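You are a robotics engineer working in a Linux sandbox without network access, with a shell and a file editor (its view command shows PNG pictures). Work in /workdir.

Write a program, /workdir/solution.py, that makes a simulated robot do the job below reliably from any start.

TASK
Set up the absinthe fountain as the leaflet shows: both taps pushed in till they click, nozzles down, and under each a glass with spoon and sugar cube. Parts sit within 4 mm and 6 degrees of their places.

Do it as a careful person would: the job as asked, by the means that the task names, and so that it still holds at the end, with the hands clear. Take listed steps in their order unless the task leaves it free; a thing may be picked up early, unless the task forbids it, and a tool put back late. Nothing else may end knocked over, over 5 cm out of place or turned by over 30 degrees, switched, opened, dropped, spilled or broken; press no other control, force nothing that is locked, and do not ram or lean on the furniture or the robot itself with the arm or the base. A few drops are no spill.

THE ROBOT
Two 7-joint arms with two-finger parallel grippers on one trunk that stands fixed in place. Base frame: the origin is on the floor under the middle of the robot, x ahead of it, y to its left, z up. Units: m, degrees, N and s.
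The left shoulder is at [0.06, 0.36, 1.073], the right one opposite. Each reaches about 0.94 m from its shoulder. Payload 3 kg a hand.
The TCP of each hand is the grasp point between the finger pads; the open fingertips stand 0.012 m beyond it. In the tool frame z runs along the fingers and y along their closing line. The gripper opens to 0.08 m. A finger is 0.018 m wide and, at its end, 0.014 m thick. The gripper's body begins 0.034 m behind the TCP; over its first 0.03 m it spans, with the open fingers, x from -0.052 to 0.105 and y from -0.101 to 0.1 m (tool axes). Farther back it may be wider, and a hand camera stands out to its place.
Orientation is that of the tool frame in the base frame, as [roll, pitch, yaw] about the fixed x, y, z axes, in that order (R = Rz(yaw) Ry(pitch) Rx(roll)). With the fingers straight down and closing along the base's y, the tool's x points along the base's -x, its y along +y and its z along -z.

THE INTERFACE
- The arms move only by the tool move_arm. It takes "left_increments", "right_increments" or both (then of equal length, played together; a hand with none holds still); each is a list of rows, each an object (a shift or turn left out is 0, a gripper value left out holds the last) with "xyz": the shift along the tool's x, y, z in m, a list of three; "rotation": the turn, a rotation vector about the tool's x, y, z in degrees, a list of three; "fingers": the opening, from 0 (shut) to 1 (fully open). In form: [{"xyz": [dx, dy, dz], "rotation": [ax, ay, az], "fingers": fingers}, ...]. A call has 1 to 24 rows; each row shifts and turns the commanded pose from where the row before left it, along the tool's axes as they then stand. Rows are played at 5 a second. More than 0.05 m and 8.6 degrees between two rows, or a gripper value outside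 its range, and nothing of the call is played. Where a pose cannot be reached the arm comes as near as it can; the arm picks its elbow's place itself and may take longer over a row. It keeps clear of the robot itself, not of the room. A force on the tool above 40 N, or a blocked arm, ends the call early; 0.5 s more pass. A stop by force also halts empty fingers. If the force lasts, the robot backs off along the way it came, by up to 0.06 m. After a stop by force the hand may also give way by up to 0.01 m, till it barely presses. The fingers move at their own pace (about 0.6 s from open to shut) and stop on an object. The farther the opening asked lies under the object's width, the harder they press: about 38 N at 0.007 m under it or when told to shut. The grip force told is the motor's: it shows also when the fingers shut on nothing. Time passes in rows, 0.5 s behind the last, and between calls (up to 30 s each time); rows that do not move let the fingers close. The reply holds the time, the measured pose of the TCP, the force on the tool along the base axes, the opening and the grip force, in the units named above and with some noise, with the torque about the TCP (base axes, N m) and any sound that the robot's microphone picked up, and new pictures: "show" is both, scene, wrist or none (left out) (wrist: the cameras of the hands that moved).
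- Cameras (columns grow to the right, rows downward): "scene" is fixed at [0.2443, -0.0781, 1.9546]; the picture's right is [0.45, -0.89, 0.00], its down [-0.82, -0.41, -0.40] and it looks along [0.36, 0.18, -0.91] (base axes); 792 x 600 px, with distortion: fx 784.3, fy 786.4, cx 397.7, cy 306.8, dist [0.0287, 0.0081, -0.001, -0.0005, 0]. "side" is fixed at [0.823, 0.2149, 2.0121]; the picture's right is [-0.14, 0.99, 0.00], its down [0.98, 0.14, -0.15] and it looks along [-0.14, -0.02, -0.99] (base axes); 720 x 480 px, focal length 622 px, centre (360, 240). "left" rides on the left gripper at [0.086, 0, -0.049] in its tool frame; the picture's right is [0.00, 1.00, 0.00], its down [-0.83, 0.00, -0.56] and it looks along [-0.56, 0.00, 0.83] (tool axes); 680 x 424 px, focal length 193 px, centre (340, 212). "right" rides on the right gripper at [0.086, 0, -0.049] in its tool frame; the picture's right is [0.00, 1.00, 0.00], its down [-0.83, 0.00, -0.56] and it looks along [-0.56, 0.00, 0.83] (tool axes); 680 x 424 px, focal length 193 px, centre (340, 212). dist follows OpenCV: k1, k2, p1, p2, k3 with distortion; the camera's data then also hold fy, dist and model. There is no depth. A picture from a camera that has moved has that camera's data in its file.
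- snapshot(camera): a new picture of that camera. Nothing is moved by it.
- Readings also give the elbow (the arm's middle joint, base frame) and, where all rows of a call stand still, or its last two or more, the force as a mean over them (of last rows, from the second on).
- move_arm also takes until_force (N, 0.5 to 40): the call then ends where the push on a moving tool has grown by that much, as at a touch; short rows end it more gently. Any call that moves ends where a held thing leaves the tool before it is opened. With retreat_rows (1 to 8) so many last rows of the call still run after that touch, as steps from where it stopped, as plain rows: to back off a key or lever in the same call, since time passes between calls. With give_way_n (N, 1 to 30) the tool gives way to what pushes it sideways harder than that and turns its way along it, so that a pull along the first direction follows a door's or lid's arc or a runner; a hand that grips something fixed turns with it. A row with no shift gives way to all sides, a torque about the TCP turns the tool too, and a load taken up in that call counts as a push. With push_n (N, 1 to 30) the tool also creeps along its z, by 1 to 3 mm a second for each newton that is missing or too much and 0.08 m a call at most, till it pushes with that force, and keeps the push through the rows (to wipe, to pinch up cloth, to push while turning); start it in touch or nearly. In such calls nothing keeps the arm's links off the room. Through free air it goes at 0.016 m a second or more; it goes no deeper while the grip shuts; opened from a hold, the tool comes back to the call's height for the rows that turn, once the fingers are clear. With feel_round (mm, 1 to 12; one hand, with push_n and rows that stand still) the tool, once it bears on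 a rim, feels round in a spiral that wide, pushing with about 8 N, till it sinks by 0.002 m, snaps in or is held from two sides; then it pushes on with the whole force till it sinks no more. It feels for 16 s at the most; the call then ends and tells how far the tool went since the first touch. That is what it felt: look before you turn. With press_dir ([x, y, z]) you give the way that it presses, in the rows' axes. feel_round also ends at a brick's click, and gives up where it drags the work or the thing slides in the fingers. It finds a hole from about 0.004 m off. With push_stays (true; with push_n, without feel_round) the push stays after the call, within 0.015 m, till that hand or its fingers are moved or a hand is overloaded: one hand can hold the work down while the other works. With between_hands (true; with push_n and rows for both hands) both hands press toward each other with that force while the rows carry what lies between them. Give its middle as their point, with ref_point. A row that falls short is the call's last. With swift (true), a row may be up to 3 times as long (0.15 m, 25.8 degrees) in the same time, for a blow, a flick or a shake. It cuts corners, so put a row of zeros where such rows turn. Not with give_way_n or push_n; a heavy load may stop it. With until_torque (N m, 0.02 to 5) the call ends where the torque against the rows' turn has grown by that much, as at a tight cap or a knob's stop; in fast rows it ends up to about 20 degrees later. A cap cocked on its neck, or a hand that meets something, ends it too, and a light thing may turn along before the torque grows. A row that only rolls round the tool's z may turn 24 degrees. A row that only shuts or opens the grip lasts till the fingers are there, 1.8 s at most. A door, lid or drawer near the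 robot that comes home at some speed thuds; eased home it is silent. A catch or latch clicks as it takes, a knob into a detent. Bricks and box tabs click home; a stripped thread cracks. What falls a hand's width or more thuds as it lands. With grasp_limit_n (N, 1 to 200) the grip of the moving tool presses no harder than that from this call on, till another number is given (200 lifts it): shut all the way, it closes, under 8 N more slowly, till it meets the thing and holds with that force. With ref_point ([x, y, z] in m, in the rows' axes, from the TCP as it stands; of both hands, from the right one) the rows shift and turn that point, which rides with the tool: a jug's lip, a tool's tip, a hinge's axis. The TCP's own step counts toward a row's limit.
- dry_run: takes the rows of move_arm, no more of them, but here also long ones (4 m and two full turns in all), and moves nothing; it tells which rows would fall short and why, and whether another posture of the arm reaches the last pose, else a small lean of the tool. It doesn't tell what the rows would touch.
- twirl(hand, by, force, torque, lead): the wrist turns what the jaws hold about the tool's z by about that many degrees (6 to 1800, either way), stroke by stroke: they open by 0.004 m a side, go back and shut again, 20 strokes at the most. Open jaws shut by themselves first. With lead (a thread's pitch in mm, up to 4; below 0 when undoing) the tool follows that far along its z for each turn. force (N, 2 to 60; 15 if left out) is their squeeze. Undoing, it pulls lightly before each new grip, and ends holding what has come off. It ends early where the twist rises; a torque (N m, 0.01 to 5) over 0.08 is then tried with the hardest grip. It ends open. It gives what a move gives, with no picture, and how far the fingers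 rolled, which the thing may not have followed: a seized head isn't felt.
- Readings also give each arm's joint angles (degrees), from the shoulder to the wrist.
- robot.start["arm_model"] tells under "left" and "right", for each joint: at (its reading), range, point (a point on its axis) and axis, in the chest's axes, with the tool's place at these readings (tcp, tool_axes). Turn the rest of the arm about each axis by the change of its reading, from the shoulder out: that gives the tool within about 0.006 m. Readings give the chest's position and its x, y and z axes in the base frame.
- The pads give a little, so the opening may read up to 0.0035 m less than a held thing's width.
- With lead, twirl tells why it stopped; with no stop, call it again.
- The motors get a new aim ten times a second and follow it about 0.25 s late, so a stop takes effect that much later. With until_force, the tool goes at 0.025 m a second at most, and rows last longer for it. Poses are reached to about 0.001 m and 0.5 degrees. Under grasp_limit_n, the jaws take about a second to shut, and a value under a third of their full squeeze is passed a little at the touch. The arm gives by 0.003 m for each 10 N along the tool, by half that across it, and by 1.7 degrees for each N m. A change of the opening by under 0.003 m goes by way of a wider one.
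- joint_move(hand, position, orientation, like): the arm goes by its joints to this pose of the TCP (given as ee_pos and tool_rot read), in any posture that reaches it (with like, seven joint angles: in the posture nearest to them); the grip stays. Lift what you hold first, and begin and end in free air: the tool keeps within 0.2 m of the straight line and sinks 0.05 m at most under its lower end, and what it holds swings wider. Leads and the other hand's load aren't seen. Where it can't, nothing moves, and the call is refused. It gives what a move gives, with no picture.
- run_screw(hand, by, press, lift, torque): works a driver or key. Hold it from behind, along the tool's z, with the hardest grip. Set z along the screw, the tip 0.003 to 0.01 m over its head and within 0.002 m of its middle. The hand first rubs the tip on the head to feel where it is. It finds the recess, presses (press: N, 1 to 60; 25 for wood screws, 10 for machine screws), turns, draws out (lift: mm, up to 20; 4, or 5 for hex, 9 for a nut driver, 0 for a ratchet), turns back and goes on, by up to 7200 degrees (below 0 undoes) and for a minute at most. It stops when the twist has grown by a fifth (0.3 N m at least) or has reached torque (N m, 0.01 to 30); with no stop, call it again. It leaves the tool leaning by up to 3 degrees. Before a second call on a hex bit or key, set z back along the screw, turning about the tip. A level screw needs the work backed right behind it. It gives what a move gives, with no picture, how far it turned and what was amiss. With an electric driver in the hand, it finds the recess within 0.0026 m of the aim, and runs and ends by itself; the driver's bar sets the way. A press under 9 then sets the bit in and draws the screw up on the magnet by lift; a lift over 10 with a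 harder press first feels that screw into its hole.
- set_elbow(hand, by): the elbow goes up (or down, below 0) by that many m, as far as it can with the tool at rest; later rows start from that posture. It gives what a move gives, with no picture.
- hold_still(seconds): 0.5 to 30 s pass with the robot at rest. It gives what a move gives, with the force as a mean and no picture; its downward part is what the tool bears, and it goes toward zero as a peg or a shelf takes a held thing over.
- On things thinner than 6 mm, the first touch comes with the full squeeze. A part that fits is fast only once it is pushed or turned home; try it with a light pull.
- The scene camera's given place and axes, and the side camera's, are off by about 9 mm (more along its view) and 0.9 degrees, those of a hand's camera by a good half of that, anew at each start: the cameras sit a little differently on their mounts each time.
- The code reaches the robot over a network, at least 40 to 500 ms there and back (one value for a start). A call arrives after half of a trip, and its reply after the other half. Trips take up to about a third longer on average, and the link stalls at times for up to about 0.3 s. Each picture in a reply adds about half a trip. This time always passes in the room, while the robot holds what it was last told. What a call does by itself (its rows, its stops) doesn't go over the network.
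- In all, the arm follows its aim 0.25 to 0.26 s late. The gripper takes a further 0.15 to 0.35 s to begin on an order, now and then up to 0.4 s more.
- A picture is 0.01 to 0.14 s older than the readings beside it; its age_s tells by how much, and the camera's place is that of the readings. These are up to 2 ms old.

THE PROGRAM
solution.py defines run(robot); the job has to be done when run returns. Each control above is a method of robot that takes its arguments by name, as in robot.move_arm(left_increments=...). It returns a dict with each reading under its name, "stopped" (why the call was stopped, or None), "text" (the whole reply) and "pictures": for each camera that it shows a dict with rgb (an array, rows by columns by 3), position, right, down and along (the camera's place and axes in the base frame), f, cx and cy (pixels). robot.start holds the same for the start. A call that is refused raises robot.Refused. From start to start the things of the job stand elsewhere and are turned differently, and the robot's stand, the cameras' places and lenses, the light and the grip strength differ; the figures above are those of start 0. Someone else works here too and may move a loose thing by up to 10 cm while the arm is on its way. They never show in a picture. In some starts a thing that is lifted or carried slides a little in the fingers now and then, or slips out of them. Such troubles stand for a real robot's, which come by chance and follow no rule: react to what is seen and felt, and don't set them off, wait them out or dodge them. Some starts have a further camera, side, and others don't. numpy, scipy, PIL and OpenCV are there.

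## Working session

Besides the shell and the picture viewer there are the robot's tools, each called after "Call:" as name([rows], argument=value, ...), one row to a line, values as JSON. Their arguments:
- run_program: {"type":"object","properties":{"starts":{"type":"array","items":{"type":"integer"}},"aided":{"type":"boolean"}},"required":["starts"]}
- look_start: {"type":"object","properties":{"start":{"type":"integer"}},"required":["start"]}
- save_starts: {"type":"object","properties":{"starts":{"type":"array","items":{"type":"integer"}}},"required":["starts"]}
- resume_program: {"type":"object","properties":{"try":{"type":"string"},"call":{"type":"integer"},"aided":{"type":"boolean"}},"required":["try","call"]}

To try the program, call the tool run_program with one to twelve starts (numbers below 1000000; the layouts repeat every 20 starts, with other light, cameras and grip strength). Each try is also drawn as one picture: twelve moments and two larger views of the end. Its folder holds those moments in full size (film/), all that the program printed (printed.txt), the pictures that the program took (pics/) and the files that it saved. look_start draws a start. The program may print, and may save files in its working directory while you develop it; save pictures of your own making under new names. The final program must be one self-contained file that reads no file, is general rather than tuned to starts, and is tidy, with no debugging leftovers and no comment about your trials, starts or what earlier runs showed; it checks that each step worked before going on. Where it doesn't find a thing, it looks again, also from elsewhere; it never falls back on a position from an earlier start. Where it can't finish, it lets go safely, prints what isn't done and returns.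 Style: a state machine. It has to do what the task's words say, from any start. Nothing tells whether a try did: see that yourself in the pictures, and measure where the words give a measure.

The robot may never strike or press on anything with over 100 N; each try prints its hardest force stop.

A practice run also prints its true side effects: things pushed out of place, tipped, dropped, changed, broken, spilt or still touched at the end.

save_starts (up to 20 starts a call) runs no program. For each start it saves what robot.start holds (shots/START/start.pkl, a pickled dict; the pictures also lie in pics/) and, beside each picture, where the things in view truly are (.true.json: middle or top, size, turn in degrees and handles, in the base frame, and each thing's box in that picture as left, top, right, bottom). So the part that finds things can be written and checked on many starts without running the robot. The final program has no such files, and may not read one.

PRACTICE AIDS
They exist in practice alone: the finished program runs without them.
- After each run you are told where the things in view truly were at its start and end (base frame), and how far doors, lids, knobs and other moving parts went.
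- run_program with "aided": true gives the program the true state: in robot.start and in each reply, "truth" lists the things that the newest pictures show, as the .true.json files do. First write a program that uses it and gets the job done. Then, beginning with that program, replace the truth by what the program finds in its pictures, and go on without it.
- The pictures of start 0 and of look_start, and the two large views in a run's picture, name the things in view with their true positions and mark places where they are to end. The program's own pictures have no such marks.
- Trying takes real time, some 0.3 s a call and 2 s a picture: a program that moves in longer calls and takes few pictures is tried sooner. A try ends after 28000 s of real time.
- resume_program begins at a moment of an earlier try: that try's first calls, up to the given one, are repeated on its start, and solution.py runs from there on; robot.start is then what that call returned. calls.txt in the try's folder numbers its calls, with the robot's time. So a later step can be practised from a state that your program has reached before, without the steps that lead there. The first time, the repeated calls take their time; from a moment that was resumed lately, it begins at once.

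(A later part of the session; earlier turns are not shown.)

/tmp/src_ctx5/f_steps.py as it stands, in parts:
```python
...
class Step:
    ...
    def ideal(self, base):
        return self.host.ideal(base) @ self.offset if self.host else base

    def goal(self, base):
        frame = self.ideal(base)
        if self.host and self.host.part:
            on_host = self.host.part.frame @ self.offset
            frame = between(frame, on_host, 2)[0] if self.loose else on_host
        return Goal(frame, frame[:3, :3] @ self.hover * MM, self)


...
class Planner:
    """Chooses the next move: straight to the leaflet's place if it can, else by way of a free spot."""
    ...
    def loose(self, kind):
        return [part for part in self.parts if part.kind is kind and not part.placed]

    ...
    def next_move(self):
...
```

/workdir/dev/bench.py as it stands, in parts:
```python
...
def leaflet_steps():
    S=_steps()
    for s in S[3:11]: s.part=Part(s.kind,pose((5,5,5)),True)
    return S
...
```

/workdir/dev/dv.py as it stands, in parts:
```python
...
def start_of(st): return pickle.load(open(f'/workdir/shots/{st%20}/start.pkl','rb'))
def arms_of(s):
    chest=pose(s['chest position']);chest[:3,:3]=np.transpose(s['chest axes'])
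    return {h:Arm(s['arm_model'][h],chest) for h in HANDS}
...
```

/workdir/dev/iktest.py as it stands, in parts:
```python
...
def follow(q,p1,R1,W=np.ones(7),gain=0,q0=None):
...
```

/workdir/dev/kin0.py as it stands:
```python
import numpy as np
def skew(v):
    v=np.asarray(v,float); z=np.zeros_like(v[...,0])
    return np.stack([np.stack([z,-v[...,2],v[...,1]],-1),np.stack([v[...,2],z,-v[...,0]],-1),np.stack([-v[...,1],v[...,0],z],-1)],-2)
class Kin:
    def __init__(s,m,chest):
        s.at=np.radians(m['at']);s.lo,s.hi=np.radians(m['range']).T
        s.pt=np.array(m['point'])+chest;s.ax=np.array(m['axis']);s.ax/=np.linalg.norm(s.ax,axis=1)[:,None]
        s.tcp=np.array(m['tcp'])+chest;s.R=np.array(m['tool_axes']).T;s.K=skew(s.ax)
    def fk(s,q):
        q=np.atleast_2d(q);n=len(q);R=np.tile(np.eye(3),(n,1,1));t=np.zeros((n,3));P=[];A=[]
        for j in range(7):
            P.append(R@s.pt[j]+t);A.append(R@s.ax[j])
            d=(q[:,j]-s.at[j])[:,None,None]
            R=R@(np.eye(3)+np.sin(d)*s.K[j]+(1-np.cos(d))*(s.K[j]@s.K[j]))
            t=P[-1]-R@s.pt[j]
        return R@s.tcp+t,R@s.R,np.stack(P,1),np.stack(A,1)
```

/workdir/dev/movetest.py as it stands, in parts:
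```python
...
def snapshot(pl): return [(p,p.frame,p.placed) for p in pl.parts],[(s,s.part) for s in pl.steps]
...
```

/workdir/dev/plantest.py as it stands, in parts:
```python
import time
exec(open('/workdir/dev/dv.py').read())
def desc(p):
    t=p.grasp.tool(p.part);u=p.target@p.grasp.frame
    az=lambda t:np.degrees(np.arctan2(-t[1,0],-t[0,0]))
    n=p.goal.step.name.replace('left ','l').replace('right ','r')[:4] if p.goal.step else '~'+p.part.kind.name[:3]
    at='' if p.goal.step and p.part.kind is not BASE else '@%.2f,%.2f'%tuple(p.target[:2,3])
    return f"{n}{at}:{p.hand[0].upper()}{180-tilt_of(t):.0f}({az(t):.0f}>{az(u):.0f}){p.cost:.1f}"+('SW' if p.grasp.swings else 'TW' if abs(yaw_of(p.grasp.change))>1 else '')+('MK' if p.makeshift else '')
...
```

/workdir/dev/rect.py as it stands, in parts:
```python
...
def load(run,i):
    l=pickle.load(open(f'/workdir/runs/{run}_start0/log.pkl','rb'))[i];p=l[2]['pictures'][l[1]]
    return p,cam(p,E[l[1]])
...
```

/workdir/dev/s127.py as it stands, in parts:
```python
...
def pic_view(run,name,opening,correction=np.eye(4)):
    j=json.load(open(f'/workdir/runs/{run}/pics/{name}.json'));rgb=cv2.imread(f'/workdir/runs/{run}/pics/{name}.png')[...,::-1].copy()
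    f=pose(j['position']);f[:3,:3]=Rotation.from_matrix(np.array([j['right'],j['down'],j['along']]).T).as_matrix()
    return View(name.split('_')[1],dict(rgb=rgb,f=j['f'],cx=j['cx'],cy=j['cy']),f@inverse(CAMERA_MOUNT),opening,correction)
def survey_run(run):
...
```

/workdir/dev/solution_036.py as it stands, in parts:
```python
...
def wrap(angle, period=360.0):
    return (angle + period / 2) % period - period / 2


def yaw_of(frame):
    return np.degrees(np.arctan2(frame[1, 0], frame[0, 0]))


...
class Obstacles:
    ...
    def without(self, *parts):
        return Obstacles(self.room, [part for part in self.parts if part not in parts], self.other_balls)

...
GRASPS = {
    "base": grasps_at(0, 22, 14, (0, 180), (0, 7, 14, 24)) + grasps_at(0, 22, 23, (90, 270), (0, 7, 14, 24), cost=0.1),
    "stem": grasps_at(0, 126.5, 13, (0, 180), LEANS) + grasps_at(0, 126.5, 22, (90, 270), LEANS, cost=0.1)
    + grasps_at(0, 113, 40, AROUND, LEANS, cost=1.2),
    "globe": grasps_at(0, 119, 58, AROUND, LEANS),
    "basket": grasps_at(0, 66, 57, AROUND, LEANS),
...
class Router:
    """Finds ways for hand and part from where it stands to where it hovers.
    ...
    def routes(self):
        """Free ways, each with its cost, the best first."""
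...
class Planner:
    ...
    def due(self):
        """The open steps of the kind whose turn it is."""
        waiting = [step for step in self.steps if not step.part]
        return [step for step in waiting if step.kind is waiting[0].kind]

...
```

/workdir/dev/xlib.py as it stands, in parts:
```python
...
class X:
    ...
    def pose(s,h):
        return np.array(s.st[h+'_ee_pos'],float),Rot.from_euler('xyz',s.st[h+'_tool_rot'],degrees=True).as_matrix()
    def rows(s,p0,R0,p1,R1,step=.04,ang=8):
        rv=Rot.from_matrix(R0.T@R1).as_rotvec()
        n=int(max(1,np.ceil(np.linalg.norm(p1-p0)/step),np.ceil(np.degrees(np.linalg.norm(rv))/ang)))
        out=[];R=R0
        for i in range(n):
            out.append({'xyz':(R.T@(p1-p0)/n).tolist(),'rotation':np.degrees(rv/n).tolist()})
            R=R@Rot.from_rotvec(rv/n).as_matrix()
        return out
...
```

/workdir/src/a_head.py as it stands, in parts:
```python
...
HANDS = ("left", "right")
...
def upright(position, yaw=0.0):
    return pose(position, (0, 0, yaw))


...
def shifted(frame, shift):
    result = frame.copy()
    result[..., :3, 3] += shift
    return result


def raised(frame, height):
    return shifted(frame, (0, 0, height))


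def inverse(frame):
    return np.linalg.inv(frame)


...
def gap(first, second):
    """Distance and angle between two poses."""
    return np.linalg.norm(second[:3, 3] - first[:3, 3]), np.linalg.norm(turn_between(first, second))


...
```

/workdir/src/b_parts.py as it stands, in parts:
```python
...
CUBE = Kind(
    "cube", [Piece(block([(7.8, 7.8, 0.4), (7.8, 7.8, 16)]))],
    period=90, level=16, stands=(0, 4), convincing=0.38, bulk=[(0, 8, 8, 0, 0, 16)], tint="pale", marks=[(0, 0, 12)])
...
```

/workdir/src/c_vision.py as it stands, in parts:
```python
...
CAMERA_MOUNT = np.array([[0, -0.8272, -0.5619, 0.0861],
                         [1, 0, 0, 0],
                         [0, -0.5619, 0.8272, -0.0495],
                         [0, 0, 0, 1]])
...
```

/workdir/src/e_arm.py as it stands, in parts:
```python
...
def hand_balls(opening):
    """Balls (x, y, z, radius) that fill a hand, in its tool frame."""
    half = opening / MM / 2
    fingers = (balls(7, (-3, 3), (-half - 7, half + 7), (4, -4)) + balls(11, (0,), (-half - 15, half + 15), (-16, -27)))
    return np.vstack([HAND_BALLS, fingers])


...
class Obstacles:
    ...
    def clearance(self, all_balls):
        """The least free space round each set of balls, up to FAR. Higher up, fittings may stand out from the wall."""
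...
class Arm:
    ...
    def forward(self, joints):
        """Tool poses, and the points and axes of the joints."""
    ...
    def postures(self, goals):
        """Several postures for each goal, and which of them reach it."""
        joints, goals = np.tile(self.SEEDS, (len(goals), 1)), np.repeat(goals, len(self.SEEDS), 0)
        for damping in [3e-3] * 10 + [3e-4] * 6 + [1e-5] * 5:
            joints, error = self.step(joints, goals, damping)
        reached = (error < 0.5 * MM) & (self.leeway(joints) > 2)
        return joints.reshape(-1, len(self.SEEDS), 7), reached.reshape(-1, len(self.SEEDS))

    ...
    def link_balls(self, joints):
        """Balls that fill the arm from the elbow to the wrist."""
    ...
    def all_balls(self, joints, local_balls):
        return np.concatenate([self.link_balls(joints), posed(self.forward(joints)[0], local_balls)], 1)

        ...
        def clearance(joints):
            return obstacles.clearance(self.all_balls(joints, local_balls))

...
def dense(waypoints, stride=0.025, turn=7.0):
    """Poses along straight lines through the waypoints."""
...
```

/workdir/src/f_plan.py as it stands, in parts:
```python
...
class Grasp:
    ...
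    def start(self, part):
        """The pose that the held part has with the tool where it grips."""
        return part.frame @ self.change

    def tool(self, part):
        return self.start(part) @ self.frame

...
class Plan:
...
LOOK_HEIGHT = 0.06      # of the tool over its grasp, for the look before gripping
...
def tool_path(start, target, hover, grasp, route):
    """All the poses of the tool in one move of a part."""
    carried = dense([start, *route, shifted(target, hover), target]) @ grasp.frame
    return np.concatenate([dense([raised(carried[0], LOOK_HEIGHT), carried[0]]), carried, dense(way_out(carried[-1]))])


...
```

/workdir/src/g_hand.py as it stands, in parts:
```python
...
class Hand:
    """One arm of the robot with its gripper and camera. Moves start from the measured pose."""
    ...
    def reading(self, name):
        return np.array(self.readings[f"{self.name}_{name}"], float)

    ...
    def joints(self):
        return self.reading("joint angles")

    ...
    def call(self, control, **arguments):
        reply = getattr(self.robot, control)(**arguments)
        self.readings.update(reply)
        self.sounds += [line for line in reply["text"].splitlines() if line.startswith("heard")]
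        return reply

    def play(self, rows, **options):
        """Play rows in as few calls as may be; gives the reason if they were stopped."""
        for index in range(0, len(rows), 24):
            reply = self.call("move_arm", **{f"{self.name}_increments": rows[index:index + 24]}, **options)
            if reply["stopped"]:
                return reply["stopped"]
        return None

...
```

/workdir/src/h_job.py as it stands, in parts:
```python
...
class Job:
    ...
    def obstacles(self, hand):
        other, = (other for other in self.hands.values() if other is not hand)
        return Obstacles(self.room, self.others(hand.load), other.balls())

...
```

View /tmp/a.png

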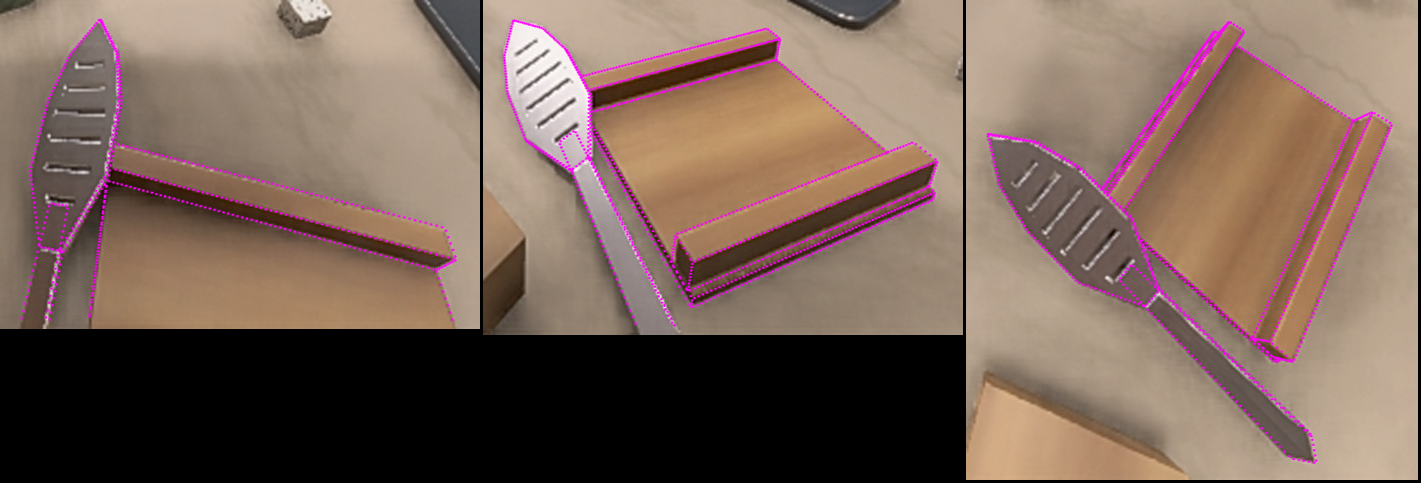

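```bash
cd /workdir && cat > /tmp/lst.py <<'EOF'
exec(open('/workdir/dev/dv.py').read())
import json
run=sys.argv[1];out=[]
for n in sorted(os.listdir(f'/workdir/runs/{run}/pics'),key=lambda n:int(n.split('_')[0])):
    if n.endswith('.json') and not n.startswith('000'):
        j=json.load(open(f'/workdir/runs/{run}/pics/{n}'))
        f=pose(j['position']);f[:3,:3]=Rotation.from_matrix(np.array([j['right'],j['down'],j['along']]).T).as_matrix()
        t=f@inverse(CAMERA_MOUNT);out.append('%s:%.0f,%.0f,%.0f'%(n[:-5].replace('_left','L').replace('_right','R'),*(t[:3,3]*1e3)))
print(' '.join(out[int(sys.argv[2]):int(sys.argv[3])]))
EOF
python /tmp/lst.py 036_start124 85 145; echo; python /tmp/lst.py 036_start128 14 200
```

```text
465R:580,-101,822 467R:607,-73,822 481R:579,-101,823 483R:580,-61,822 499R:593,-32,817 501R:621,-3,818 507L:581,-25,927 512R:580,-39,927 514R:503,-84,943 521R:579,-101,818 523R:550,-71,817 533R:580,-100,757 537R:749,67,887 539R:710,67,887 548R:748,65,874 550R:748,48,925 552R:775,76,927 565L:550,-84,817 567L:578,-112,816 576L:551,-84,757 581L:751,260,887 583L:728,236,910 591L:752,259,873 593L:752,293,914 595L:726,266,913 602L:593,214,842 604L:621,186,841 615L:592,213,782 618L:752,266,945 620L:725,266,973 623L:782,267,974 629L:753,261,945 637L:754,261,996 639L:725,233,996 648R:594,113,843 650R:622,85,843 659R:593,115,783 662R:746,65,946 664R:718,66,975 667R:775,64,973 673R:747,69,946 681R:747,69,997 684R:719,98,997 691L:739,267,1074 694L:739,253,1074 698L:736,74,1074 703R:735,59,1075

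049L:697,301,938 052L:669,329,938 062L:698,300,879 067L:736,108,929 069L:759,130,952 081L:738,108,950 084L:766,137,950 090L:795,366,931 092L:795,327,931 099L:794,368,871 104L:736,108,1041 106L:760,85,1064 117L:737,109,1066 119L:737,69,1066 128L:749,512,878 130L:721,484,878 140L:751,514,818 145L:740,108,1103 147L:711,80,1102 160L:739,107,1084 162L:710,79,1084 172L:675,379,834 174L:675,419,834 185L:674,380,774 190L:739,107,1075 192L:767,136,1075 202L:738,106,1109 204L:737,146,1109 212R:890,-257,900 214R:930,-257,901 223R:892,-258,840 228R:733,12,870 230R:773,11,870 239R:719,-10,903 242R:719,30,903 247R:908,-148,901 249R:935,-176,901 259R:909,-148,841 263R:581,1,854 272R:556,-3,887 274R:596,-4,887 287L:582,1,900 289L:582,-39,900 302L:581,2,840 306L:744,206,870 308L:783,207,871 318L:730,228,903 320L:759,199,903 330L:563,-97,823 332L:603,-96,822 341L:563,-97,762 345L:662,210,871 347L:661,181,901 357L:651,210,914 359L:674,232,936 367L:562,-163,823 370L:601,-163,823 379L:562,-163,762 382L:651,18,874 384L:651,-12,902 394L:642,19,914 396L:665,-5,937 406R:771,-275,823 408R:799,-246,823 418R:771,-275,763 422R:735,13,892 424R:735,-27,892 432R:734,13,879 434R:732,-21,920 437R:692,-20,919 446R:770,-128,819 448R:811,-128,820 453R:771,-128,760 457R:582,-30,774 464R:583,-30,759 466R:583,-30,814 468R:582,-70,814 481L:582,-30,821 483L:610,-57,821 493L:581,-29,762 501L:581,-30,785 509L:580,-29,761 513L:581,-30,817 515L:609,-58,818 526L:581,-30,757 530L:743,204,886 532L:783,204,886 540L:743,204,874 542L:743,222,924 544L:715,194,925 554L:577,214,842 556L:604,186,842 568L:575,213,783 572L:745,209,947 574L:717,209,975 577L:774,210,975 583L:744,204,947 591L:747,204,998 593L:775,175,997 605R:564,115,843 607R:591,87,843 619R:562,114,783 622R:733,8,946 625R:705,7,974 628R:761,7,975 634R:733,12,947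 642R:733,13,997 644R:705,41,998 651L:730,212,1074 654L:786,230,1057 658L:721,19,1074 664R:721,4,1074
```

```bash
cd /workdir && python /tmp/lst.py 036_start124 62 92; echo; grep -v -E "^[0-9]+ [0-9.]+ s (move_arm|joint_move)$" runs/036_start128/calls.txt | head; grep -n hold_still runs/036_start12[4789]/calls.txt runs/036_start130/calls.txt; python /tmp/lst.py 036_start129 38 130
```

```text
325L:641,-100,900 328L:669,-129,900 337L:641,-101,840 343L:753,259,869 345L:793,259,868 352L:747,285,903 354L:747,245,902 368L:687,-44,823 370L:715,-15,823 381L:687,-44,761 386L:668,264,873 388L:667,235,902 397L:660,263,907 400L:689,292,907 411R:698,-111,823 413R:739,-112,822 426R:699,-110,763 430R:663,69,874 432R:664,42,902 441R:659,69,915 443R:682,45,938 451R:580,-100,818 453R:608,-72,818 465R:580,-101,822 467R:607,-73,822 481R:579,-101,823 483R:580,-61,822 499R:593,-32,817 501R:621,-3,818 507L:581,-25,927

450 732.5 s hold_still
runs/036_start124/calls.txt:413:413 777.4 s hold_still
runs/036_start124/calls.txt:425:425 803.9 s hold_still
runs/036_start124/calls.txt:442:442 836.1 s hold_still
runs/036_start127/calls.txt:364:364 665.1 s hold_still
runs/036_start128/calls.txt:450:450 732.5 s hold_still
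runs/036_start129/calls.txt:201:201 411.2 s hold_still
runs/036_start129/calls.txt:710:710 1462.4 s hold_still
runs/036_start130/calls.txt:136:136 224.8 s hold_still
198L:757,159,1077 200L:758,199,1078 207L:737,137,1103 210L:765,167,1103 220R:795,-186,900 222R:835,-186,901 233R:795,-187,840 242R:706,-134,928 244R:629,-179,943 248R:762,-152,910 256R:903,-175,834 258R:873,-147,834 269R:906,-174,774 274R:577,268,853 283R:552,251,873 285R:581,278,875 293L:565,270,927 296L:605,227,910 301L:572,257,926 304L:564,271,926 307L:604,227,909 313L:572,258,927 322L:610,293,834 324L:581,264,834 336L:611,294,773 339L:610,271,852 347L:613,271,889 349L:585,243,889 356L:594,270,926 359L:634,227,909 362L:506,270,941 365L:595,270,926 368L:635,227,909 371L:505,270,942 382L:646,286,833 384L:605,285,834 395L:647,286,772 399L:610,300,853 404L:611,302,885 406L:571,302,886 412L:595,300,926 415L:634,257,909 420L:602,287,926 424L:594,300,926 427L:634,257,909 432L:602,288,926 441L:639,324,833 443L:611,296,833 454L:641,324,773 457L:640,271,853 466L:642,270,898 468L:615,242,899 475L:625,271,926 477L:535,271,942 481L:664,314,910 485L:624,270,926 487L:535,271,942 492L:664,314,909 499R:800,-78,899 501R:771,-50,900 514R:800,-78,840 517R:737,65,870 519R:697,64,870 528R:741,38,902 530R:741,78,903 540L:626,254,900 542L:655,225,900 554L:627,254,839 557L:769,257,868 559L:809,256,868 568L:759,280,902 570L:760,240,903 582L:612,-65,822 584L:652,-65,822 593L:611,-65,762 597L:686,270,873 599L:710,293,896 609L:677,269,912 611L:701,292,937 619L:606,-130,821 621L:646,-130,822 633L:607,-130,762 636L:658,78,873 638L:658,36,874 648L:647,78,914 650L:671,55,937 658R:860,-222,822 660R:860,-181,822 664R:845,-222,927 666R:755,-223,942 669R:770,-275,943 674R:838,-235,822
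```

```bash
cd /workdir && python - <<'EOF'
import cv2,numpy as np
def g(run,n,box=(120,60,560,360)):
    im=cv2.imread(f'/workdir/runs/{run}/pics/{n}.png')[::-1,::-1][box[1]:box[3],box[0]:box[2]].copy();cv2.putText(im,run[-3:]+' '+n,(5,290),0,.6,(0,255,255),2);return im
a=[g('036_start124',n) for n in ('411_right','451_right','481_right')]
b=[g('036_start128',n) for n in ('481_left','493_left','501_left')]
cv2.imwrite('/tmp/m.png',np.vstack([np.hstack(a),np.hstack(b)]))
EOF
ls runs/036_start128/film runs/036_start129/film | tr '\n' ' '
```

```text
runs/036_start128/film: 00_0s.png 01_35s.png 02_84s.png 03_121s.png 04_174s.png 05_248s.png 06_310s.png 07_434s.png 08_597s.png 09_778s.png 10_867s.png 11_972s.png  runs/036_start129/film: 00_0s.png 01_50s.png 02_116s.png 03_190s.png 04_263s.png 05_404s.png 06_569s.png 07_857s.png 08_1004s.png 09_1240s.png 10_1449s.png 11_1773s.png 
```

View /tmp/m.png

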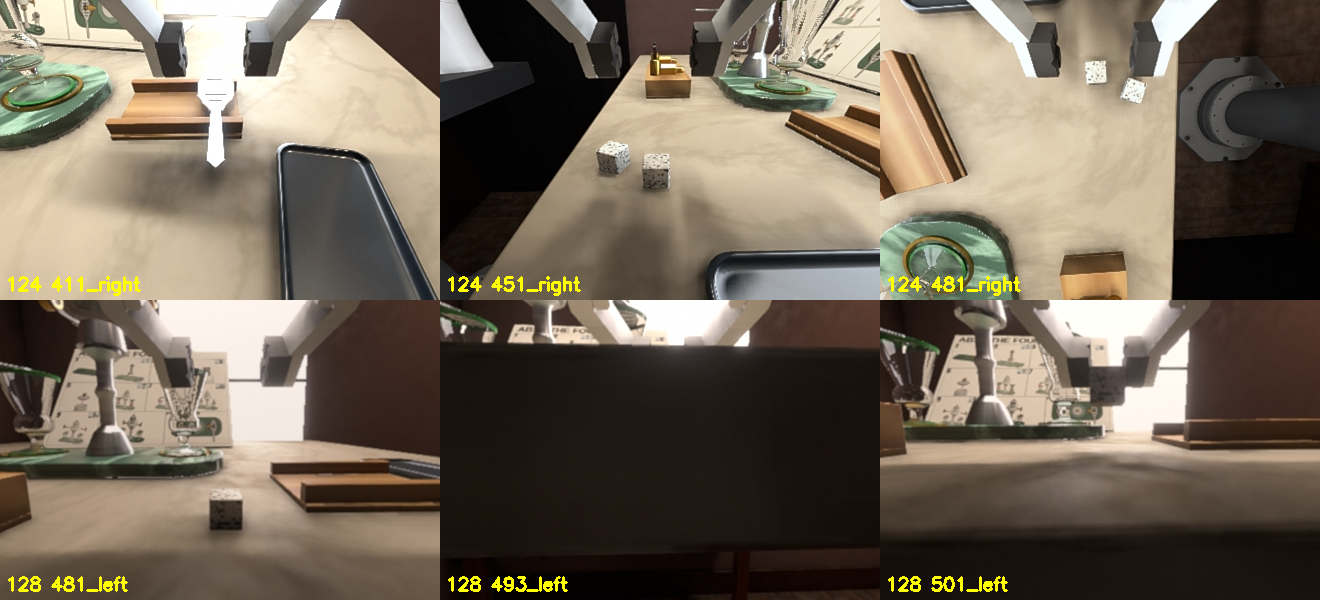

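```bash
cd /workdir && cat runs/036_start128/pics/493_left.json; sed -n 440,452p runs/036_start128/calls.txt; cat > solution.py <<'EOF'
def run(robot):
    print(robot.start["text"])
    for c in ("scene","side"):
        try: robot.snapshot(camera=c)
        except robot.Refused as e: print(e)
    print(robot.hold_still(seconds=1)["text"])
EOF
```

```text
{"position": [0.4873, -0.0246, 0.7302], "right": [0.0483, 0.9988, -0.0045], "down": [0.1306, -0.0018, 0.9915], "along": [0.9903, -0.0485, -0.1306], "f": 192.6, "cx": 340.0, "cy": 212.0, "age_s": 0.126}440 713.2 s move_arm
441 714.7 s move_arm
442 716.3 s move_arm
443 717.1 s move_arm
444 718.0 s move_arm
445 721.3 s move_arm
446 722.1 s move_arm
447 723.4 s move_arm
448 728.8 s move_arm
449 730.9 s move_arm
450 732.5 s hold_still
451 737.9 s move_arm
452 740.7 s move_arm
```

Call:
resume_program(try="036_start128", call=449)

```text
start 128: the program ran to its end; ended at 733 s after 3 calls; force stops 0; side effects: fountain sugar b is still touched; picture: runs/037_start128/film.png
truly, at the start (base frame, m): fountain base middle [0.737, 0.109, 0.76], turned -93.0 degrees; fountain stem middle [0.698, 0.301, 0.812], turned -178.0 degrees; fountain globe middle [0.794, 0.368, 0.807], turned -92.0 degrees; ice basket middle [0.75, 0.513, 0.778], turned 24.0 degrees; fountain lid middle [0.674, 0.38, 0.761], turned 179.0 degrees; absinthe glass middle [0.89, -0.257, 0.789], turned 56.0 degrees; absinthe spoon middle [0.619, -0.098, 0.758], turned 179.0 degrees; sugar cube middle [0.77, -0.275, 0.748], turned 31.0 degrees; absinthe glass middle [0.908, -0.147, 0.789], turned 53.0 degrees; absinthe spoon middle [0.617, -0.164, 0.758], turned 179.0 degrees; sugar cube middle [0.77, -0.127, 0.748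], turned -53.0 degrees; fountain tap middle [0.577, 0.214, 0.776], turned -98.0 degrees; fountain tap middle [0.564, 0.115, 0.776], turned -98.0 degrees; spoon rest middle [0.629, -0.132, 0.748], turned -91.0 degrees; sugar dish middle [0.66, -0.235, 0.744], turned 0.0 degrees; tap block middle [0.571, 0.165, 0.753], turned -98.0 degrees
truly, at the end (base frame, m): fountain base middle [0.737, 0.109, 0.76], turned -93.0 degrees; fountain stem middle [0.738, 0.108, 0.828], turned 87.0 degrees; fountain globe middle [0.738, 0.108, 0.948], turned -93.0 degrees; ice basket middle [0.738, 0.107, 0.989], turned 21.0 degrees; fountain lid middle [0.737, 0.107, 1.041], turned 176.0 degrees; absinthe glass middle [0.733, 0.014, 0.805], turned 68.0 degrees; absinthe spoon middle [0.715, 0.207, 0.856], turned 177.0 degrees; sugar cube middle [0.733, 0.012, 0.865], turned 87.0 degrees; absinthe glass middle [0.744, 0.204, 0.805], turned 50.0 degrees; absinthe spoon middle [0.705, 0.015, 0.856], turned 177.0 degrees; sugar cube middle [0.68, 0.113, 1.055], turned -149.0 degrees; fountain tap middle [0.577, 0.214, 0.776], turned -98.0 degrees; fountain tap middle [0.564, 0.115, 0.776], turned -98.0 degrees; tap block middle [0.571, 0.165, 0.753], turned -98.0 degrees; spoon rest middle [0.629, -0.132, 0.748], turned -91.0 degrees; leaflet middle [1.018, 0.143, 0.873], turned -89.0 degrees
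t: 730.9
left_ee_pos: [0.6793, 0.1142, 1.0678]
left_tool_rot: [179.8, 48.3, 121.0]
left_force: [0.1, 0.2, -0.7]
left_wrist_torque: [0.0, 0.0, -0.01]
left_grip_width: 0.0156
left_grasp_force: 15.9
left_joint angles: [-56.8, 49.4, 80.8, 120.1, -38.8, 17.1, -21.3]
left_elbow: [0.2638, 0.5224, 1.2666]
right_ee_pos: [0.4201, -0.3503, 1.0801]
right_tool_rot: [179.7, 0.1, 179.7]
right_force: [0.7, 0.2, -0.3]
right_wrist_torque: [-0.01, 0.01, 0.01]
right_grip_width: 0.0266
right_grasp_force: 0.0
right_joint angles: [10.4, -34.6, -8.3, 150.2, -4.9, 64.1, 6.0]
right_elbow: [-0.0492, -0.3907, 1.3814]
left joints allow a turn about the tool's z of: [200.0, -200.0]
the left forearm leant on something, up to 21 N
chest position: [0.0002, -0.0, 1.073]
chest axes: [[1.0, 0.0, -0.0001], [0.0, 1.0, -0.0001], [0.0001, 0.0001, 1.0]]
stops so far: 1
stopped in row 4 (left hand): the arm was blocked; the commanded pose is now the measured one
t: 732.8
left_ee_pos: [0.6793, 0.1141, 1.0679]
left_tool_rot: [179.8, 48.3, 121.0]
left_force: [-0.1, -0.8, 0.1]
left_mean force: [-0.1, 0.01, 0.12]
left_wrist_torque: [0.02, 0.01, 0.0]
left_grip_width: 0.0156
left_grasp_force: 15.6
left_joint angles: [-56.8, 49.4, 80.8, 120.1, -38.9, 17.1, -21.3]
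left_elbow: [0.2638, 0.5224, 1.2666]
right_ee_pos: [0.42, -0.3504, 1.0801]
right_tool_rot: [179.7, 0.1, 179.7]
right_force: [-0.4, -0.2, 0.3]
right_mean force: [-0.09, 0.1, 0.02]
right_wrist_torque: [0.0, -0.03, -0.01]
right_grip_width: 0.0266
right_grasp_force: 0.0
right_joint angles: [10.4, -34.6, -8.3, 150.2, -4.9, 64.1, 6.0]
right_elbow: [-0.0492, -0.3907, 1.3814]
chest position: [0.0001, -0.0001, 1.073]
chest axes: [[1.0, 0.0, 0.0], [0.0, 1.0, 0.0], [0.0, 0.0, 1.0]]
stops so far: 1
```

```bash
cd /workdir && cp dev/solution_036.py solution.py && ls runs/037_start128/pics runs/037_start128/film && python - <<'EOF'
import cv2,glob,numpy as np
f=cv2.imread('/workdir/runs/037_start128/film.png')[600:,:640]
ims=[cv2.imread(p) for p in sorted(glob.glob('/workdir/runs/037_start128/pics/*_s*.png'))[-1:]]
ims=[cv2.resize(i,None,fx=400/i.shape[0],fy=400/i.shape[0]) for i in ims]
cv2.imwrite('/tmp/m.png',np.hstack([f]+ims))
EOF
```

```text
runs/037_start128/film:
00_0s.png
01_23s.png
02_84s.png
03_107s.png
04_136s.png
05_174s.png
06_248s.png
07_310s.png
08_390s.png
09_481s.png
10_663s.png
11_733s.png

runs/037_start128/pics:
498_scene.json
498_scene.png
499_side.json
499_side.png
```

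View /tmp/m.png

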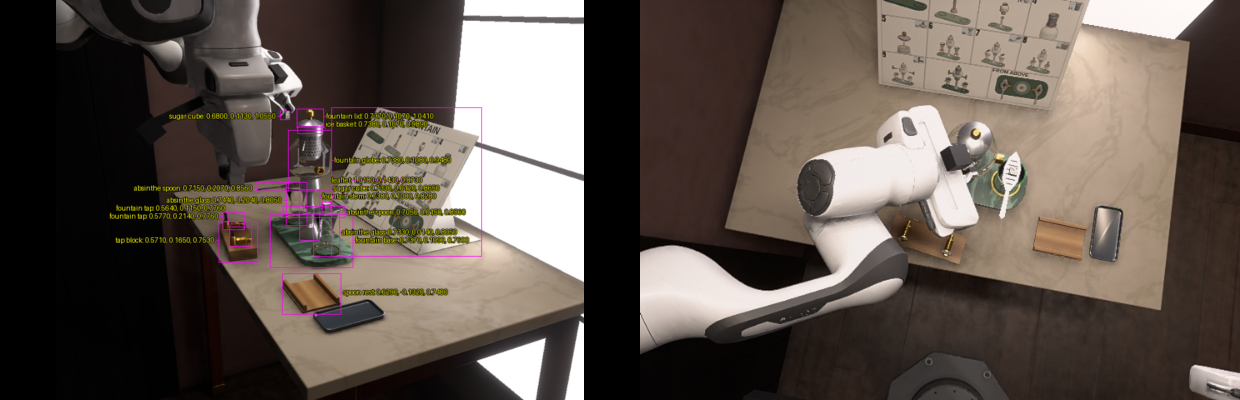

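```bash
cd /workdir && cat >> dev/s127.py <<'EOF'
def scene(st,run,base,done,extra={}):
    """planner with the first steps done; extra: {(kind, index): frame}"""
    C,room,P=survey_run(run);arms=arms_of(start_of(st))
    parked={h:arms[h].all_balls(np.array([PJ[h]],float),hand_balls(.08))[0] for h in HANDS}
    S=leaflet_steps();pl=Planner(arms,parked,room,P,S);pl.base.frame=upright((base[0],base[1],room.table),base[2])
    for s in S:
        if s.name in done:
            p=pl.loose(s.kind)[0];p.frame=s.ideal(pl.base.frame);p.placed=True;s.part=p
    return pl
STACK=['base','stem','globe','basket','lid','left glass','right glass']
EOF
cat > /tmp/t2.py <<'EOF'
exec(open('/workdir/dev/s127.py').read())
pl=scene(128,'036_start128',(.737,.109,-93),STACK+['left spoon','right spoon','right cube'])
print('wall',pl.room.wall)
arm=pl.arms['left'];J=np.array([[-56.8, 49.4, 80.8, 120.1, -38.8, 17.1, -21.3]])
b=arm.link_balls(J)[0];print((pl.room.wall-b[:,1]-b[:,3])*1e3, pl.obstacles('left').clearance(b[:,None])*1e3,arm.forward(J)[1][0,3])
c=pl.loose(CUBE)[0];c.frame=upright((.5815,-.030,pl.room.table),-3)
keep=Plan.__post_init__
def post(self):
    keep(self);h,t=pl.arms[self.hand].follow(self.posture[None],tool_path(self.origin,self.target,self.goal.hover,self.grasp,self.route))
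    cl=pl.obstacles(self.hand).clearance(pl.arms[self.hand].link_balls(h))[0];T=pl.arms[self.hand].forward(h[0])[0];k=np.linalg.norm(T[:,:3,3]-(.6793,.1142,1.0678),axis=1).argmin()
    print(desc(self),'grasp %.1f'%self.grasp.cost,'links %.0f'%(cl.min()*1e3),'top %.3f'%T[:,2,3].max(),len(T),h[0,k],T[k,:3,3],self.posture)
Plan.__post_init__=post
print(desc(pl.next_move()))
EOF
time python /tmp/t2.py
```

```text
wall 0.6280099749565125
[288.94  91.2  152.78  60.87 344.18 282.6   -1.63 247.71 186.13] [ 30.    30.    30.    30.    30.    30.   -13.63  30.    30.  ] [0.26 0.52 1.27]
lcub:L24(-3>-93)5.2 grasp 0.6 links 30 top 0.925 37 [-22.57  24.39  36.91 124.06  14.1   23.   -68.83] [0.65 0.19 0.9 ] [ 74.9   43.12 -34.38 116.    27.17  10.81  22.66]
lcub:L24(-3>-93)5.3 grasp 1.1 links 30 top 0.930 37 [-22.54  23.74  36.9  124.03  14.6   23.58 -69.  ] [0.65 0.19 0.91] [ 75.21  42.56 -34.8  116.23  26.65  11.16  22.96]
lcub:L48(-3>-93)6.3 grasp 1.2 links 30 top 0.914 41 [  48.56   91.1   -92.59   89.52  130.8   123.03 -120.87] [0.74 0.24 0.91] [ 91.74  63.13 -43.87 105.21 103.75  -6.91 -33.2 ]
lcub:L60(-3>-93)5.9 grasp 2.0 links 30 top 1.081 41 [ 89.15  75.16 -96.98 123.26 133.76  90.23 -92.94] [0.68 0.11 1.06] [102.11  80.33 -58.19  98.57 144.29  -5.05 -57.7 ]
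lcub:L24(-3>-93)5.2
real	0m44.441s
user	1m7.883s
sys	0m1.097s
```

```bash
cd /workdir && cat > /tmp/t3.py <<'EOF'
exec(open('/workdir/dev/s127.py').read())
pl=scene(128,'036_start128',(.737,.109,-93),STACK+['left spoon','right spoon','right cube'])
c=pl.loose(CUBE)[0];c.frame=upright((.5815,-.030,pl.room.table),-3)
keep=Plan.__post_init__;PL=[]
def post(self): keep(self);PL.append(self)
Plan.__post_init__=post
pl.next_move();arm=pl.arms['left'];print(arm.low,arm.high)
for self in PL[::3]:
    J,ok=arm.postures(raised(self.grasp.tool(c),LOOK_HEIGHT)[None]);J=J[ok]
    path=tool_path(self.origin,self.target,self.goal.hover,self.grasp,self.route)
    h,t=arm.follow(J,path);k=np.linalg.norm(path[:,:3,3]-(.6793,.1142,1.0678),axis=1).argmin()
    cl=pl.obstacles('left').clearance(arm.link_balls(h))
    for i in range(len(J)): print(J[i],t[i],h[i,k],'%.0f'%(cl[i].min()*1e3),'step %.1f'%np.abs(np.diff(h[i],axis=0)).max(),'elbow',arm.forward(h[i,k][None])[1][0,3])
    print()
pickle.dump((path,dense([self.origin,self.lifted,*self.route,shifted(self.target,self.goal.hover)],.018,7.2)@self.grasp.frame),open('/tmp/p128.pkl','wb'))
EOF
time python /tmp/t3.py; sed -n 1,40p dev/iktest.py | cut -c1-200
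```

```text
[-164.  -99. -164.   36. -164.  -33. -209.] [164.  99. 164. 174. 164. 179. 119.]
[ 87.99  52.36 -47.23 112.54  56.28  19.08   3.51] True [ 39.89  22.59 -26.81 120.29  54.24  35.6  -94.58] 30 step 13.5 elbow [0.23 0.27 1.34]
[ 74.9   43.12 -34.38 116.    27.17  10.81  22.66] True [-22.57  24.39  36.91 124.06  14.1   23.   -68.83] 30 step 10.8 elbow [0.25 0.39 1.33]
[ 58.46  37.24 -21.74 116.95 -13.68   9.35  53.13] True [-45.66  37.86  58.38 123.37 -25.04  24.67 -41.45] -33 step 11.2 elbow [0.27 0.47 1.3 ]
[ 84.21  49.13 -43.12 113.54  48.62  15.98   8.05] True [ 21.9   20.29  -7.8  121.38  45.03  30.87 -89.32] 30 step 12.6 elbow [0.24 0.3  1.34]
[ 64.87  38.94 -26.65 117.28   1.41   8.89  41.8 ] True [-41.36  33.83  54.32 124.   -15.22  23.13 -48.22] -17 step 11.1 elbow [0.27 0.45 1.31]
[ 40.48  35.17  -5.49 114.19 -43.53  14.35  74.4 ] True [-50.15  43.52  63.   122.3  -36.66  27.69 -33.73] -50 step 11.3 elbow [0.27 0.5  1.28]
[ 59.21  37.4  -22.34 117.02 -12.02   9.24  51.89] True [-45.29  37.46  58.02 123.44 -24.14  24.49 -42.06] -32 step 11.2 elbow [0.27 0.47 1.3 ]
[ 20.78  36.66  15.26 111.65 -63.3   22.73  85.87] True [-52.45  47.27  65.66 121.59 -43.17  30.08 -29.64] -58 step 12.4 elbow [0.28 0.52 1.26]

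[102.11  80.33 -58.19  98.57 144.29  -5.05 -57.7 ] True [ 89.15  75.16 -96.98 123.26 133.76  90.23 -92.94] 30 step 11.0 elbow [0.15 0.06 1.16]
[ 86.57  62.29 -36.62 114.52  58.82 -27.86  10.89] False [  -7.19   29.76   13.38   99.15 -101.65  -33.     65.66] -4 step 19.5 elbow [0.29 0.37 1.31]
[103.75  79.35 -68.13 123.27 -19.34 -19.65 102.57] False [  3.05  28.8    0.51  99.59 -97.03 -33.    65.04] -26 step 19.4 elbow [0.28 0.35 1.31]

import sys;sys.path.insert(0,'dev')
from kin0 import *
from xlib import ori
import pickle
from scipy.spatial.transform import Rotation as Rot
np.set_printoptions(precision=1,suppress=True,linewidth=200)
s=pickle.load(open(f'shots/0/start.pkl','rb'))
k=Kin(s['arm_model']['left'],np.array(s['chest position']))
def follow(q,p1,R1,W=np.ones(7),gain=0,q0=None):
    p0,R0,_,_=k.fk(q);p0=p0[0];R0=R0[0];rv=Rot.from_matrix(R0.T@R1).as_rotvec()
    n=int(max(1,np.ceil(np.linalg.norm(p1-p0)/.04),np.ceil(np.degrees(np.linalg.norm(rv))/8)))*2
    for i in range(1,n+1):
        pt=p0+(p1-p0)*i/n;Rt=R0@Rot.from_rotvec(rv*i/n).as_matrix()
        for it in range(3):
            p,R,P,A=k.fk(q);J=np.vstack([np.cross(A[0],p[0]-P[0]).T,A[0].T])
            e=np.r_[pt-p[0],Rot.from_matrix(Rt@R[0].T).as_rotvec()]
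            Ji=(W[:,None]*J.T)@np.linalg.inv((J*W)@J.T+1e-5*np.eye(6))
            q=q+Ji@e
            if gain: q=q+(np.eye(7)-Ji@J)@(gain*(q0-q))
    return q
seq=[([.55,.30,1.05],0,0,[-1.3,-7.8,8.1,130.6,1.3,57.2,6.0]),([.62,.33,1.0],-40,15,[-2.0,2.6,3.5,130.0,15.7,36.6,-50.4]),([.72,.25,.98],0,25,[15.5,18.1,-6.1,117.5,-6.9,20.1,15.9]),([.68,.28,1.02],45,1
q=np.radians(s['left_joint angles'])
for p,az,t,qq in seq:
    r=follow(q,np.array(p),ori(az,t));print(np.degrees(r)-qq);q=np.radians(qq)
print()
seq=[([.896,.593,.877],5,35,None),([.8962,.5913,1.0342],5,35,[-42.7,57.7,46.2,61.2,-42.1,40.5,4.9]),([.762,.231,1.03],-5,35,[-33.0,27.2,45.6,108.6,-52.5,23.0,42.3]),([.762,.231,.893],-5,35,[-21.2,39.8
q=np.radians([-46.2,57.0,42.4,73.7,-45.4,29.2,9.8])
for p,az,t,qq in seq:
    r=follow(q,np.array(p),ori(az,t))
    if qq: print(np.degrees(r)-qq);q=np.radians(qq)
    else: q=r
import json
L=pickle.load(open('runs/006_start0/log.pkl','rb'))+pickle.load(open('runs/007_start0/log.pkl','rb'))
for tag,h,r in L[:22]: print(tag,np.array(r['left_ee_pos'])*100,np.array(r['left_joint angles']),np.array(r['left_elbow'])*100)
real	0m3.484s
user	0m3.580s
sys	0m0.060s
```

```bash
cd /workdir && python - <<'EOF'
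import pickle,glob,numpy as np
path,carried=pickle.load(open('/tmp/p128.pkl','rb'))
s=pickle.load(open('shots/8/start.pkl','rb'))
src=''.join(open(f).read() for f in sorted(glob.glob('src/*.py')))
src+=f'''
PATH=np.array({carried.round(6).tolist()})
MODEL={ {h:{k:np.array(v).tolist() for k,v in m.items() if not isinstance(v,str)} for h,m in s['arm_model'].items() if isinstance(m,dict)} }
def run(robot):
    np.set_printoptions(precision=1,suppress=True,linewidth=200)
    r=dict(robot.start);r.setdefault('arm_model',MODEL)
    h=Hand(robot,'left',r);print(h.joints,h.tool[:3,3]*1e3,gap(h.tool,PATH[0]))
    P=PATH.copy()
    P[:,:3,:3]=Rotation.from_matrix(P[:,:3,:3]).as_matrix()
    for k in range(1,len(P),4):
        leg=P[k:k+4];H,t=h.arm.follow(h.joints[None],leg)
        stop=h.play(h.rows(list(leg),.02))
        print(k,h.joints,'pred-real',H[0,-1]-h.joints,t,h.reading('elbow')*1e3,[l for l in r['text'].splitlines() if 'leant' in l],stop)
        if stop or h.reading('elbow')[1]>.49: break
    r2=h.call('set_elbow',hand='left',by=0.1);print(r2['text'])
'''
open('solution.py','w').write(src)
EOF
```

```text
(no output)
```

Call:
resume_program(try="036_start128", call=446)

```text
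start 128: the program ran to its end; ended at 734 s after 12 calls; force stops 0; side effects: fountain sugar b is still touched; picture: runs/038_start128/film.png
truly, at the start (base frame, m): fountain base middle [0.737, 0.109, 0.76], turned -93.0 degrees; fountain stem middle [0.698, 0.301, 0.812], turned -178.0 degrees; fountain globe middle [0.794, 0.368, 0.807], turned -92.0 degrees; ice basket middle [0.75, 0.513, 0.778], turned 24.0 degrees; fountain lid middle [0.674, 0.38, 0.761], turned 179.0 degrees; absinthe glass middle [0.89, -0.257, 0.789], turned 56.0 degrees; absinthe spoon middle [0.619, -0.098, 0.758], turned 179.0 degrees; sugar cube middle [0.77, -0.275, 0.748], turned 31.0 degrees; absinthe glass middle [0.908, -0.147, 0.789], turned 53.0 degrees; absinthe spoon middle [0.617, -0.164, 0.758], turned 179.0 degrees; sugar cube middle [0.77, -0.127, 0.748], turned -53.0 degrees; fountain tap middle [0.577, 0.214, 0.776], turned -98.0 degrees; fountain tap middle [0.564, 0.115, 0.776], turned -98.0 degrees; spoon rest middle [0.629, -0.132, 0.748], turned -91.0 degrees; sugar dish middle [0.66, -0.235, 0.744], turned 0.0 degrees; tap block middle [0.571, 0.165, 0.753], turned -98.0 degrees
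truly, at the end (base frame, m): fountain base middle [0.737, 0.109, 0.76], turned -93.0 degrees; fountain stem middle [0.738, 0.108, 0.828], turned 87.0 degrees; fountain globe middle [0.738, 0.108, 0.948], turned -93.0 degrees; ice basket middle [0.738, 0.107, 0.989], turned 21.0 degrees; fountain lid middle [0.737, 0.107, 1.041], turned 176.0 degrees; absinthe glass middle [0.733, 0.014, 0.805], turned 68.0 degrees; absinthe spoon middle [0.715, 0.207, 0.856], turned 177.0 degrees; sugar cube middle [0.733, 0.012, 0.865], turned 87.0 degrees; absinthe glass middle [0.744, 0.204, 0.805], turned 50.0 degrees; absinthe spoon middle [0.705, 0.015, 0.856], turned 177.0 degrees; sugar cube middle [0.611, 0.008, 0.888], turned -106.0 degrees; fountain tap middle [0.577, 0.214, 0.776], turned -98.0 degrees; fountain tap middle [0.564, 0.115, 0.776], turned -98.0 degrees; spoon rest middle [0.629, -0.132, 0.748], turned -91.0 degrees; tap block middle [0.571, 0.165, 0.753], turned -98.0 degrees; sugar dish middle [0.66, -0.235, 0.744], turned 0.0 degrees
[ 72.4  59.7 -21.9 107.7  65.5 -24.9  -6. ] [580.7 -28.6 761.4] (np.float64(0.0016988893430709313), np.float64(11.803913359763257))
1 [ 81.7  60.1 -34.9 118.5  43.5 -32.8  19.2] pred-real [ -7.4  -3.4   8.6  -1.9   4.4  -0.2 -10.3] [False] [ 150.9   58.3 1172.2] [] None
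5 [ 92.   61.7 -57.3 128.5   2.4 -32.8  58.8] pred-real [-16.1 -14.2  21.8  -1.5  22.4  -0.2 -37.5] [False] [ 119.4   58.8 1184.4] [] None
9 [ 91.4  59.9 -56.5 128.9   4.  -32.6  55.8] pred-real [-13.1  -8.6   1.5   1.2 -18.8  -0.4  -5.6] [False] [ 123.6   61.6 1192.6] [] None
13 [ 92.1  60.8 -57.8 129.    1.9 -32.9  57.9] pred-real [-38.3 -24.1  19.7  -0.7 -32.5  -0.1 -23.7] [False] [ 120.5   58.  1191. ] [] None
17 [ 92.8  61.7 -59.2 129.1  -0.3 -33.   60.7] pred-real [-54.9 -32.9  30.9  -5.8 -50.2   0.  -23. ] [False] [ 118.4   59.1 1187.5] [] None
21 [ 92.5  61.  -59.2 128.9  -1.1 -32.4  60.5] pred-real [-76.4 -33.4  46.4 -20.4 -80.5  -0.6  -5.6] [False] [ 119.8   61.3 1188.7] [] None
25 [ 92.4  59.9 -61.3 129.3  -6.8 -32.4  63. ] pred-real [ -94.8  -26.1   66.5  -42.8 -106.3   -0.6   14.5] [False] [ 118.7   65.6 1196.9] [] None
29 [ 92.2  58.8 -63.5 129.6 -12.7 -32.6  65.5] pred-real [ -96.2   -9.2   61.4  -73.  -106.3   -0.4   14.5] [False] [ 123.6   68.  1205.7] [] None
33 [ 87.9  52.9 -56.6 130.1  -3.  -32.6  50.8] pred-real [ -96.7    9.4   46.7  -79.7 -107.7   -0.4   11.7] [False] [ 138.6   85.1 1227. ] [] None
37 [ 87.8  52.7 -56.7 130.2  -3.3 -32.6  50.8] pred-real [ -91.3   30.9   29.9  -94.2 -108.2   -0.4   29.1] [False] [ 138.2   86.  1228.4] [] None
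41 [ 87.5  52.4 -56.6 130.3  -3.8 -33.   50.6] pred-real [ -93.1   32.8   31.3  -94.3 -105.5    0.    21.9] [False] [ 137.6   84.1 1230.9] [] None
t: 733.5
left_ee_pos: [0.607, 0.0083, 0.9004]
left_tool_rot: [176.8, 57.6, 161.4]
left_force: [-0.4, -0.3, 1.1]
left_wrist_torque: [0.01, -0.02, -0.01]
left_grip_width: 0.0155
left_grasp_force: 16.5
left_joint angles: [85.0, 49.6, -52.4, 130.3, 1.8, -32.9, 42.9]
left_elbow: [0.1495, 0.0917, 1.2382]
left hand out of reach, approached as far as the arm can: row 1
right_ee_pos: [0.4195, -0.3507, 1.0799]
right_tool_rot: [179.7, 0.1, 179.7]
right_force: [0.3, -0.5, 0.3]
right_wrist_torque: [0.0, -0.01, 0.02]
right_grip_width: 0.0262
right_grasp_force: 0.1
right_joint angles: [10.4, -34.7, -8.3, 150.2, -4.9, 64.1, 6.0]
right_elbow: [-0.0506, -0.3914, 1.3791]
chest position: [0.0001, -0.0001, 1.073]
chest axes: [[1.0, 0.0, 0.0], [0.0, 1.0, 0.0], [0.0, 0.0, 1.0]]
```

```bash
cd /workdir && cp dev/solution_036.py solution.py; cat > /tmp/t4.py <<'EOF'
exec(open('/workdir/dev/s127.py').read())
pl=scene(128,'036_start128',(.737,.109,-93),STACK+['left spoon','right spoon','right cube'])
c=pl.loose(CUBE)[0];c.frame=upright((.5815,-.030,pl.room.table),-3);arm=pl.arms['left']
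J0=np.array([72.4,59.7,-21.9,107.7,65.5,-24.9,-6.]);T0=arm.forward(J0[None])[0][0]
g=min(GRASPS['cube'],key=lambda g:gap(g.tool(c),T0)[1]+1e3*gap(g.tool(c),T0)[0]);print(g.cost,gap(g.tool(c),T0))
goal=pl.due()[0].goal(pl.base.frame);ob=pl.obstacles('left').without(c)
J,ok=arm.postures(raised(g.tool(c),LOOK_HEIGHT)[None]);J=J[ok]
target=goal.frame@upright((0,0,0),270) 
for turn in (0,90,180,270):
  target=goal.frame@upright((0,0,0),turn)
  if abs(wrap(yaw_of(target@g.frame)-yaw_of(T0))+90)>20: continue
  for cost,route in Router(c,g,shifted(target,goal.hover),ob).routes()[:4]:
    path=tool_path(g.start(c),target,goal.hover,g,route);d=np.linalg.norm(path[:,:3,3]-(.6793,.1142,1.0678),axis=1);k=d.argmin();print('route',cost,d.min())
    if d.min()>.03: continue
    h,t=arm.follow(J,path);cl=ob.clearance(arm.link_balls(h))
    for i in range(len(J)): print(h[i,4],t[i],h[i,k],'%.0f'%(cl[i].min()*1e3),'step %.1f'%np.abs(np.diff(h[i],axis=0)).max())
    h,t=arm.follow(J0[None],path[4:]);print('real');print(h[0,::2][:k//2+1],t)
EOF
time python /tmp/t4.py
```

```text
1.7 (np.float64(0.0022048295125467435), np.float64(0.36831754656107013))
route 1.4669816385905194 0.1807986819368816
route 1.5135819727965498 0.18228470366036276
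route 1.5190106572545858 0.17643143217273297
route 1.6660211439946249 0.20487978711891658
real	0m1.950s
user	0m1.701s
sys	0m0.135s
```

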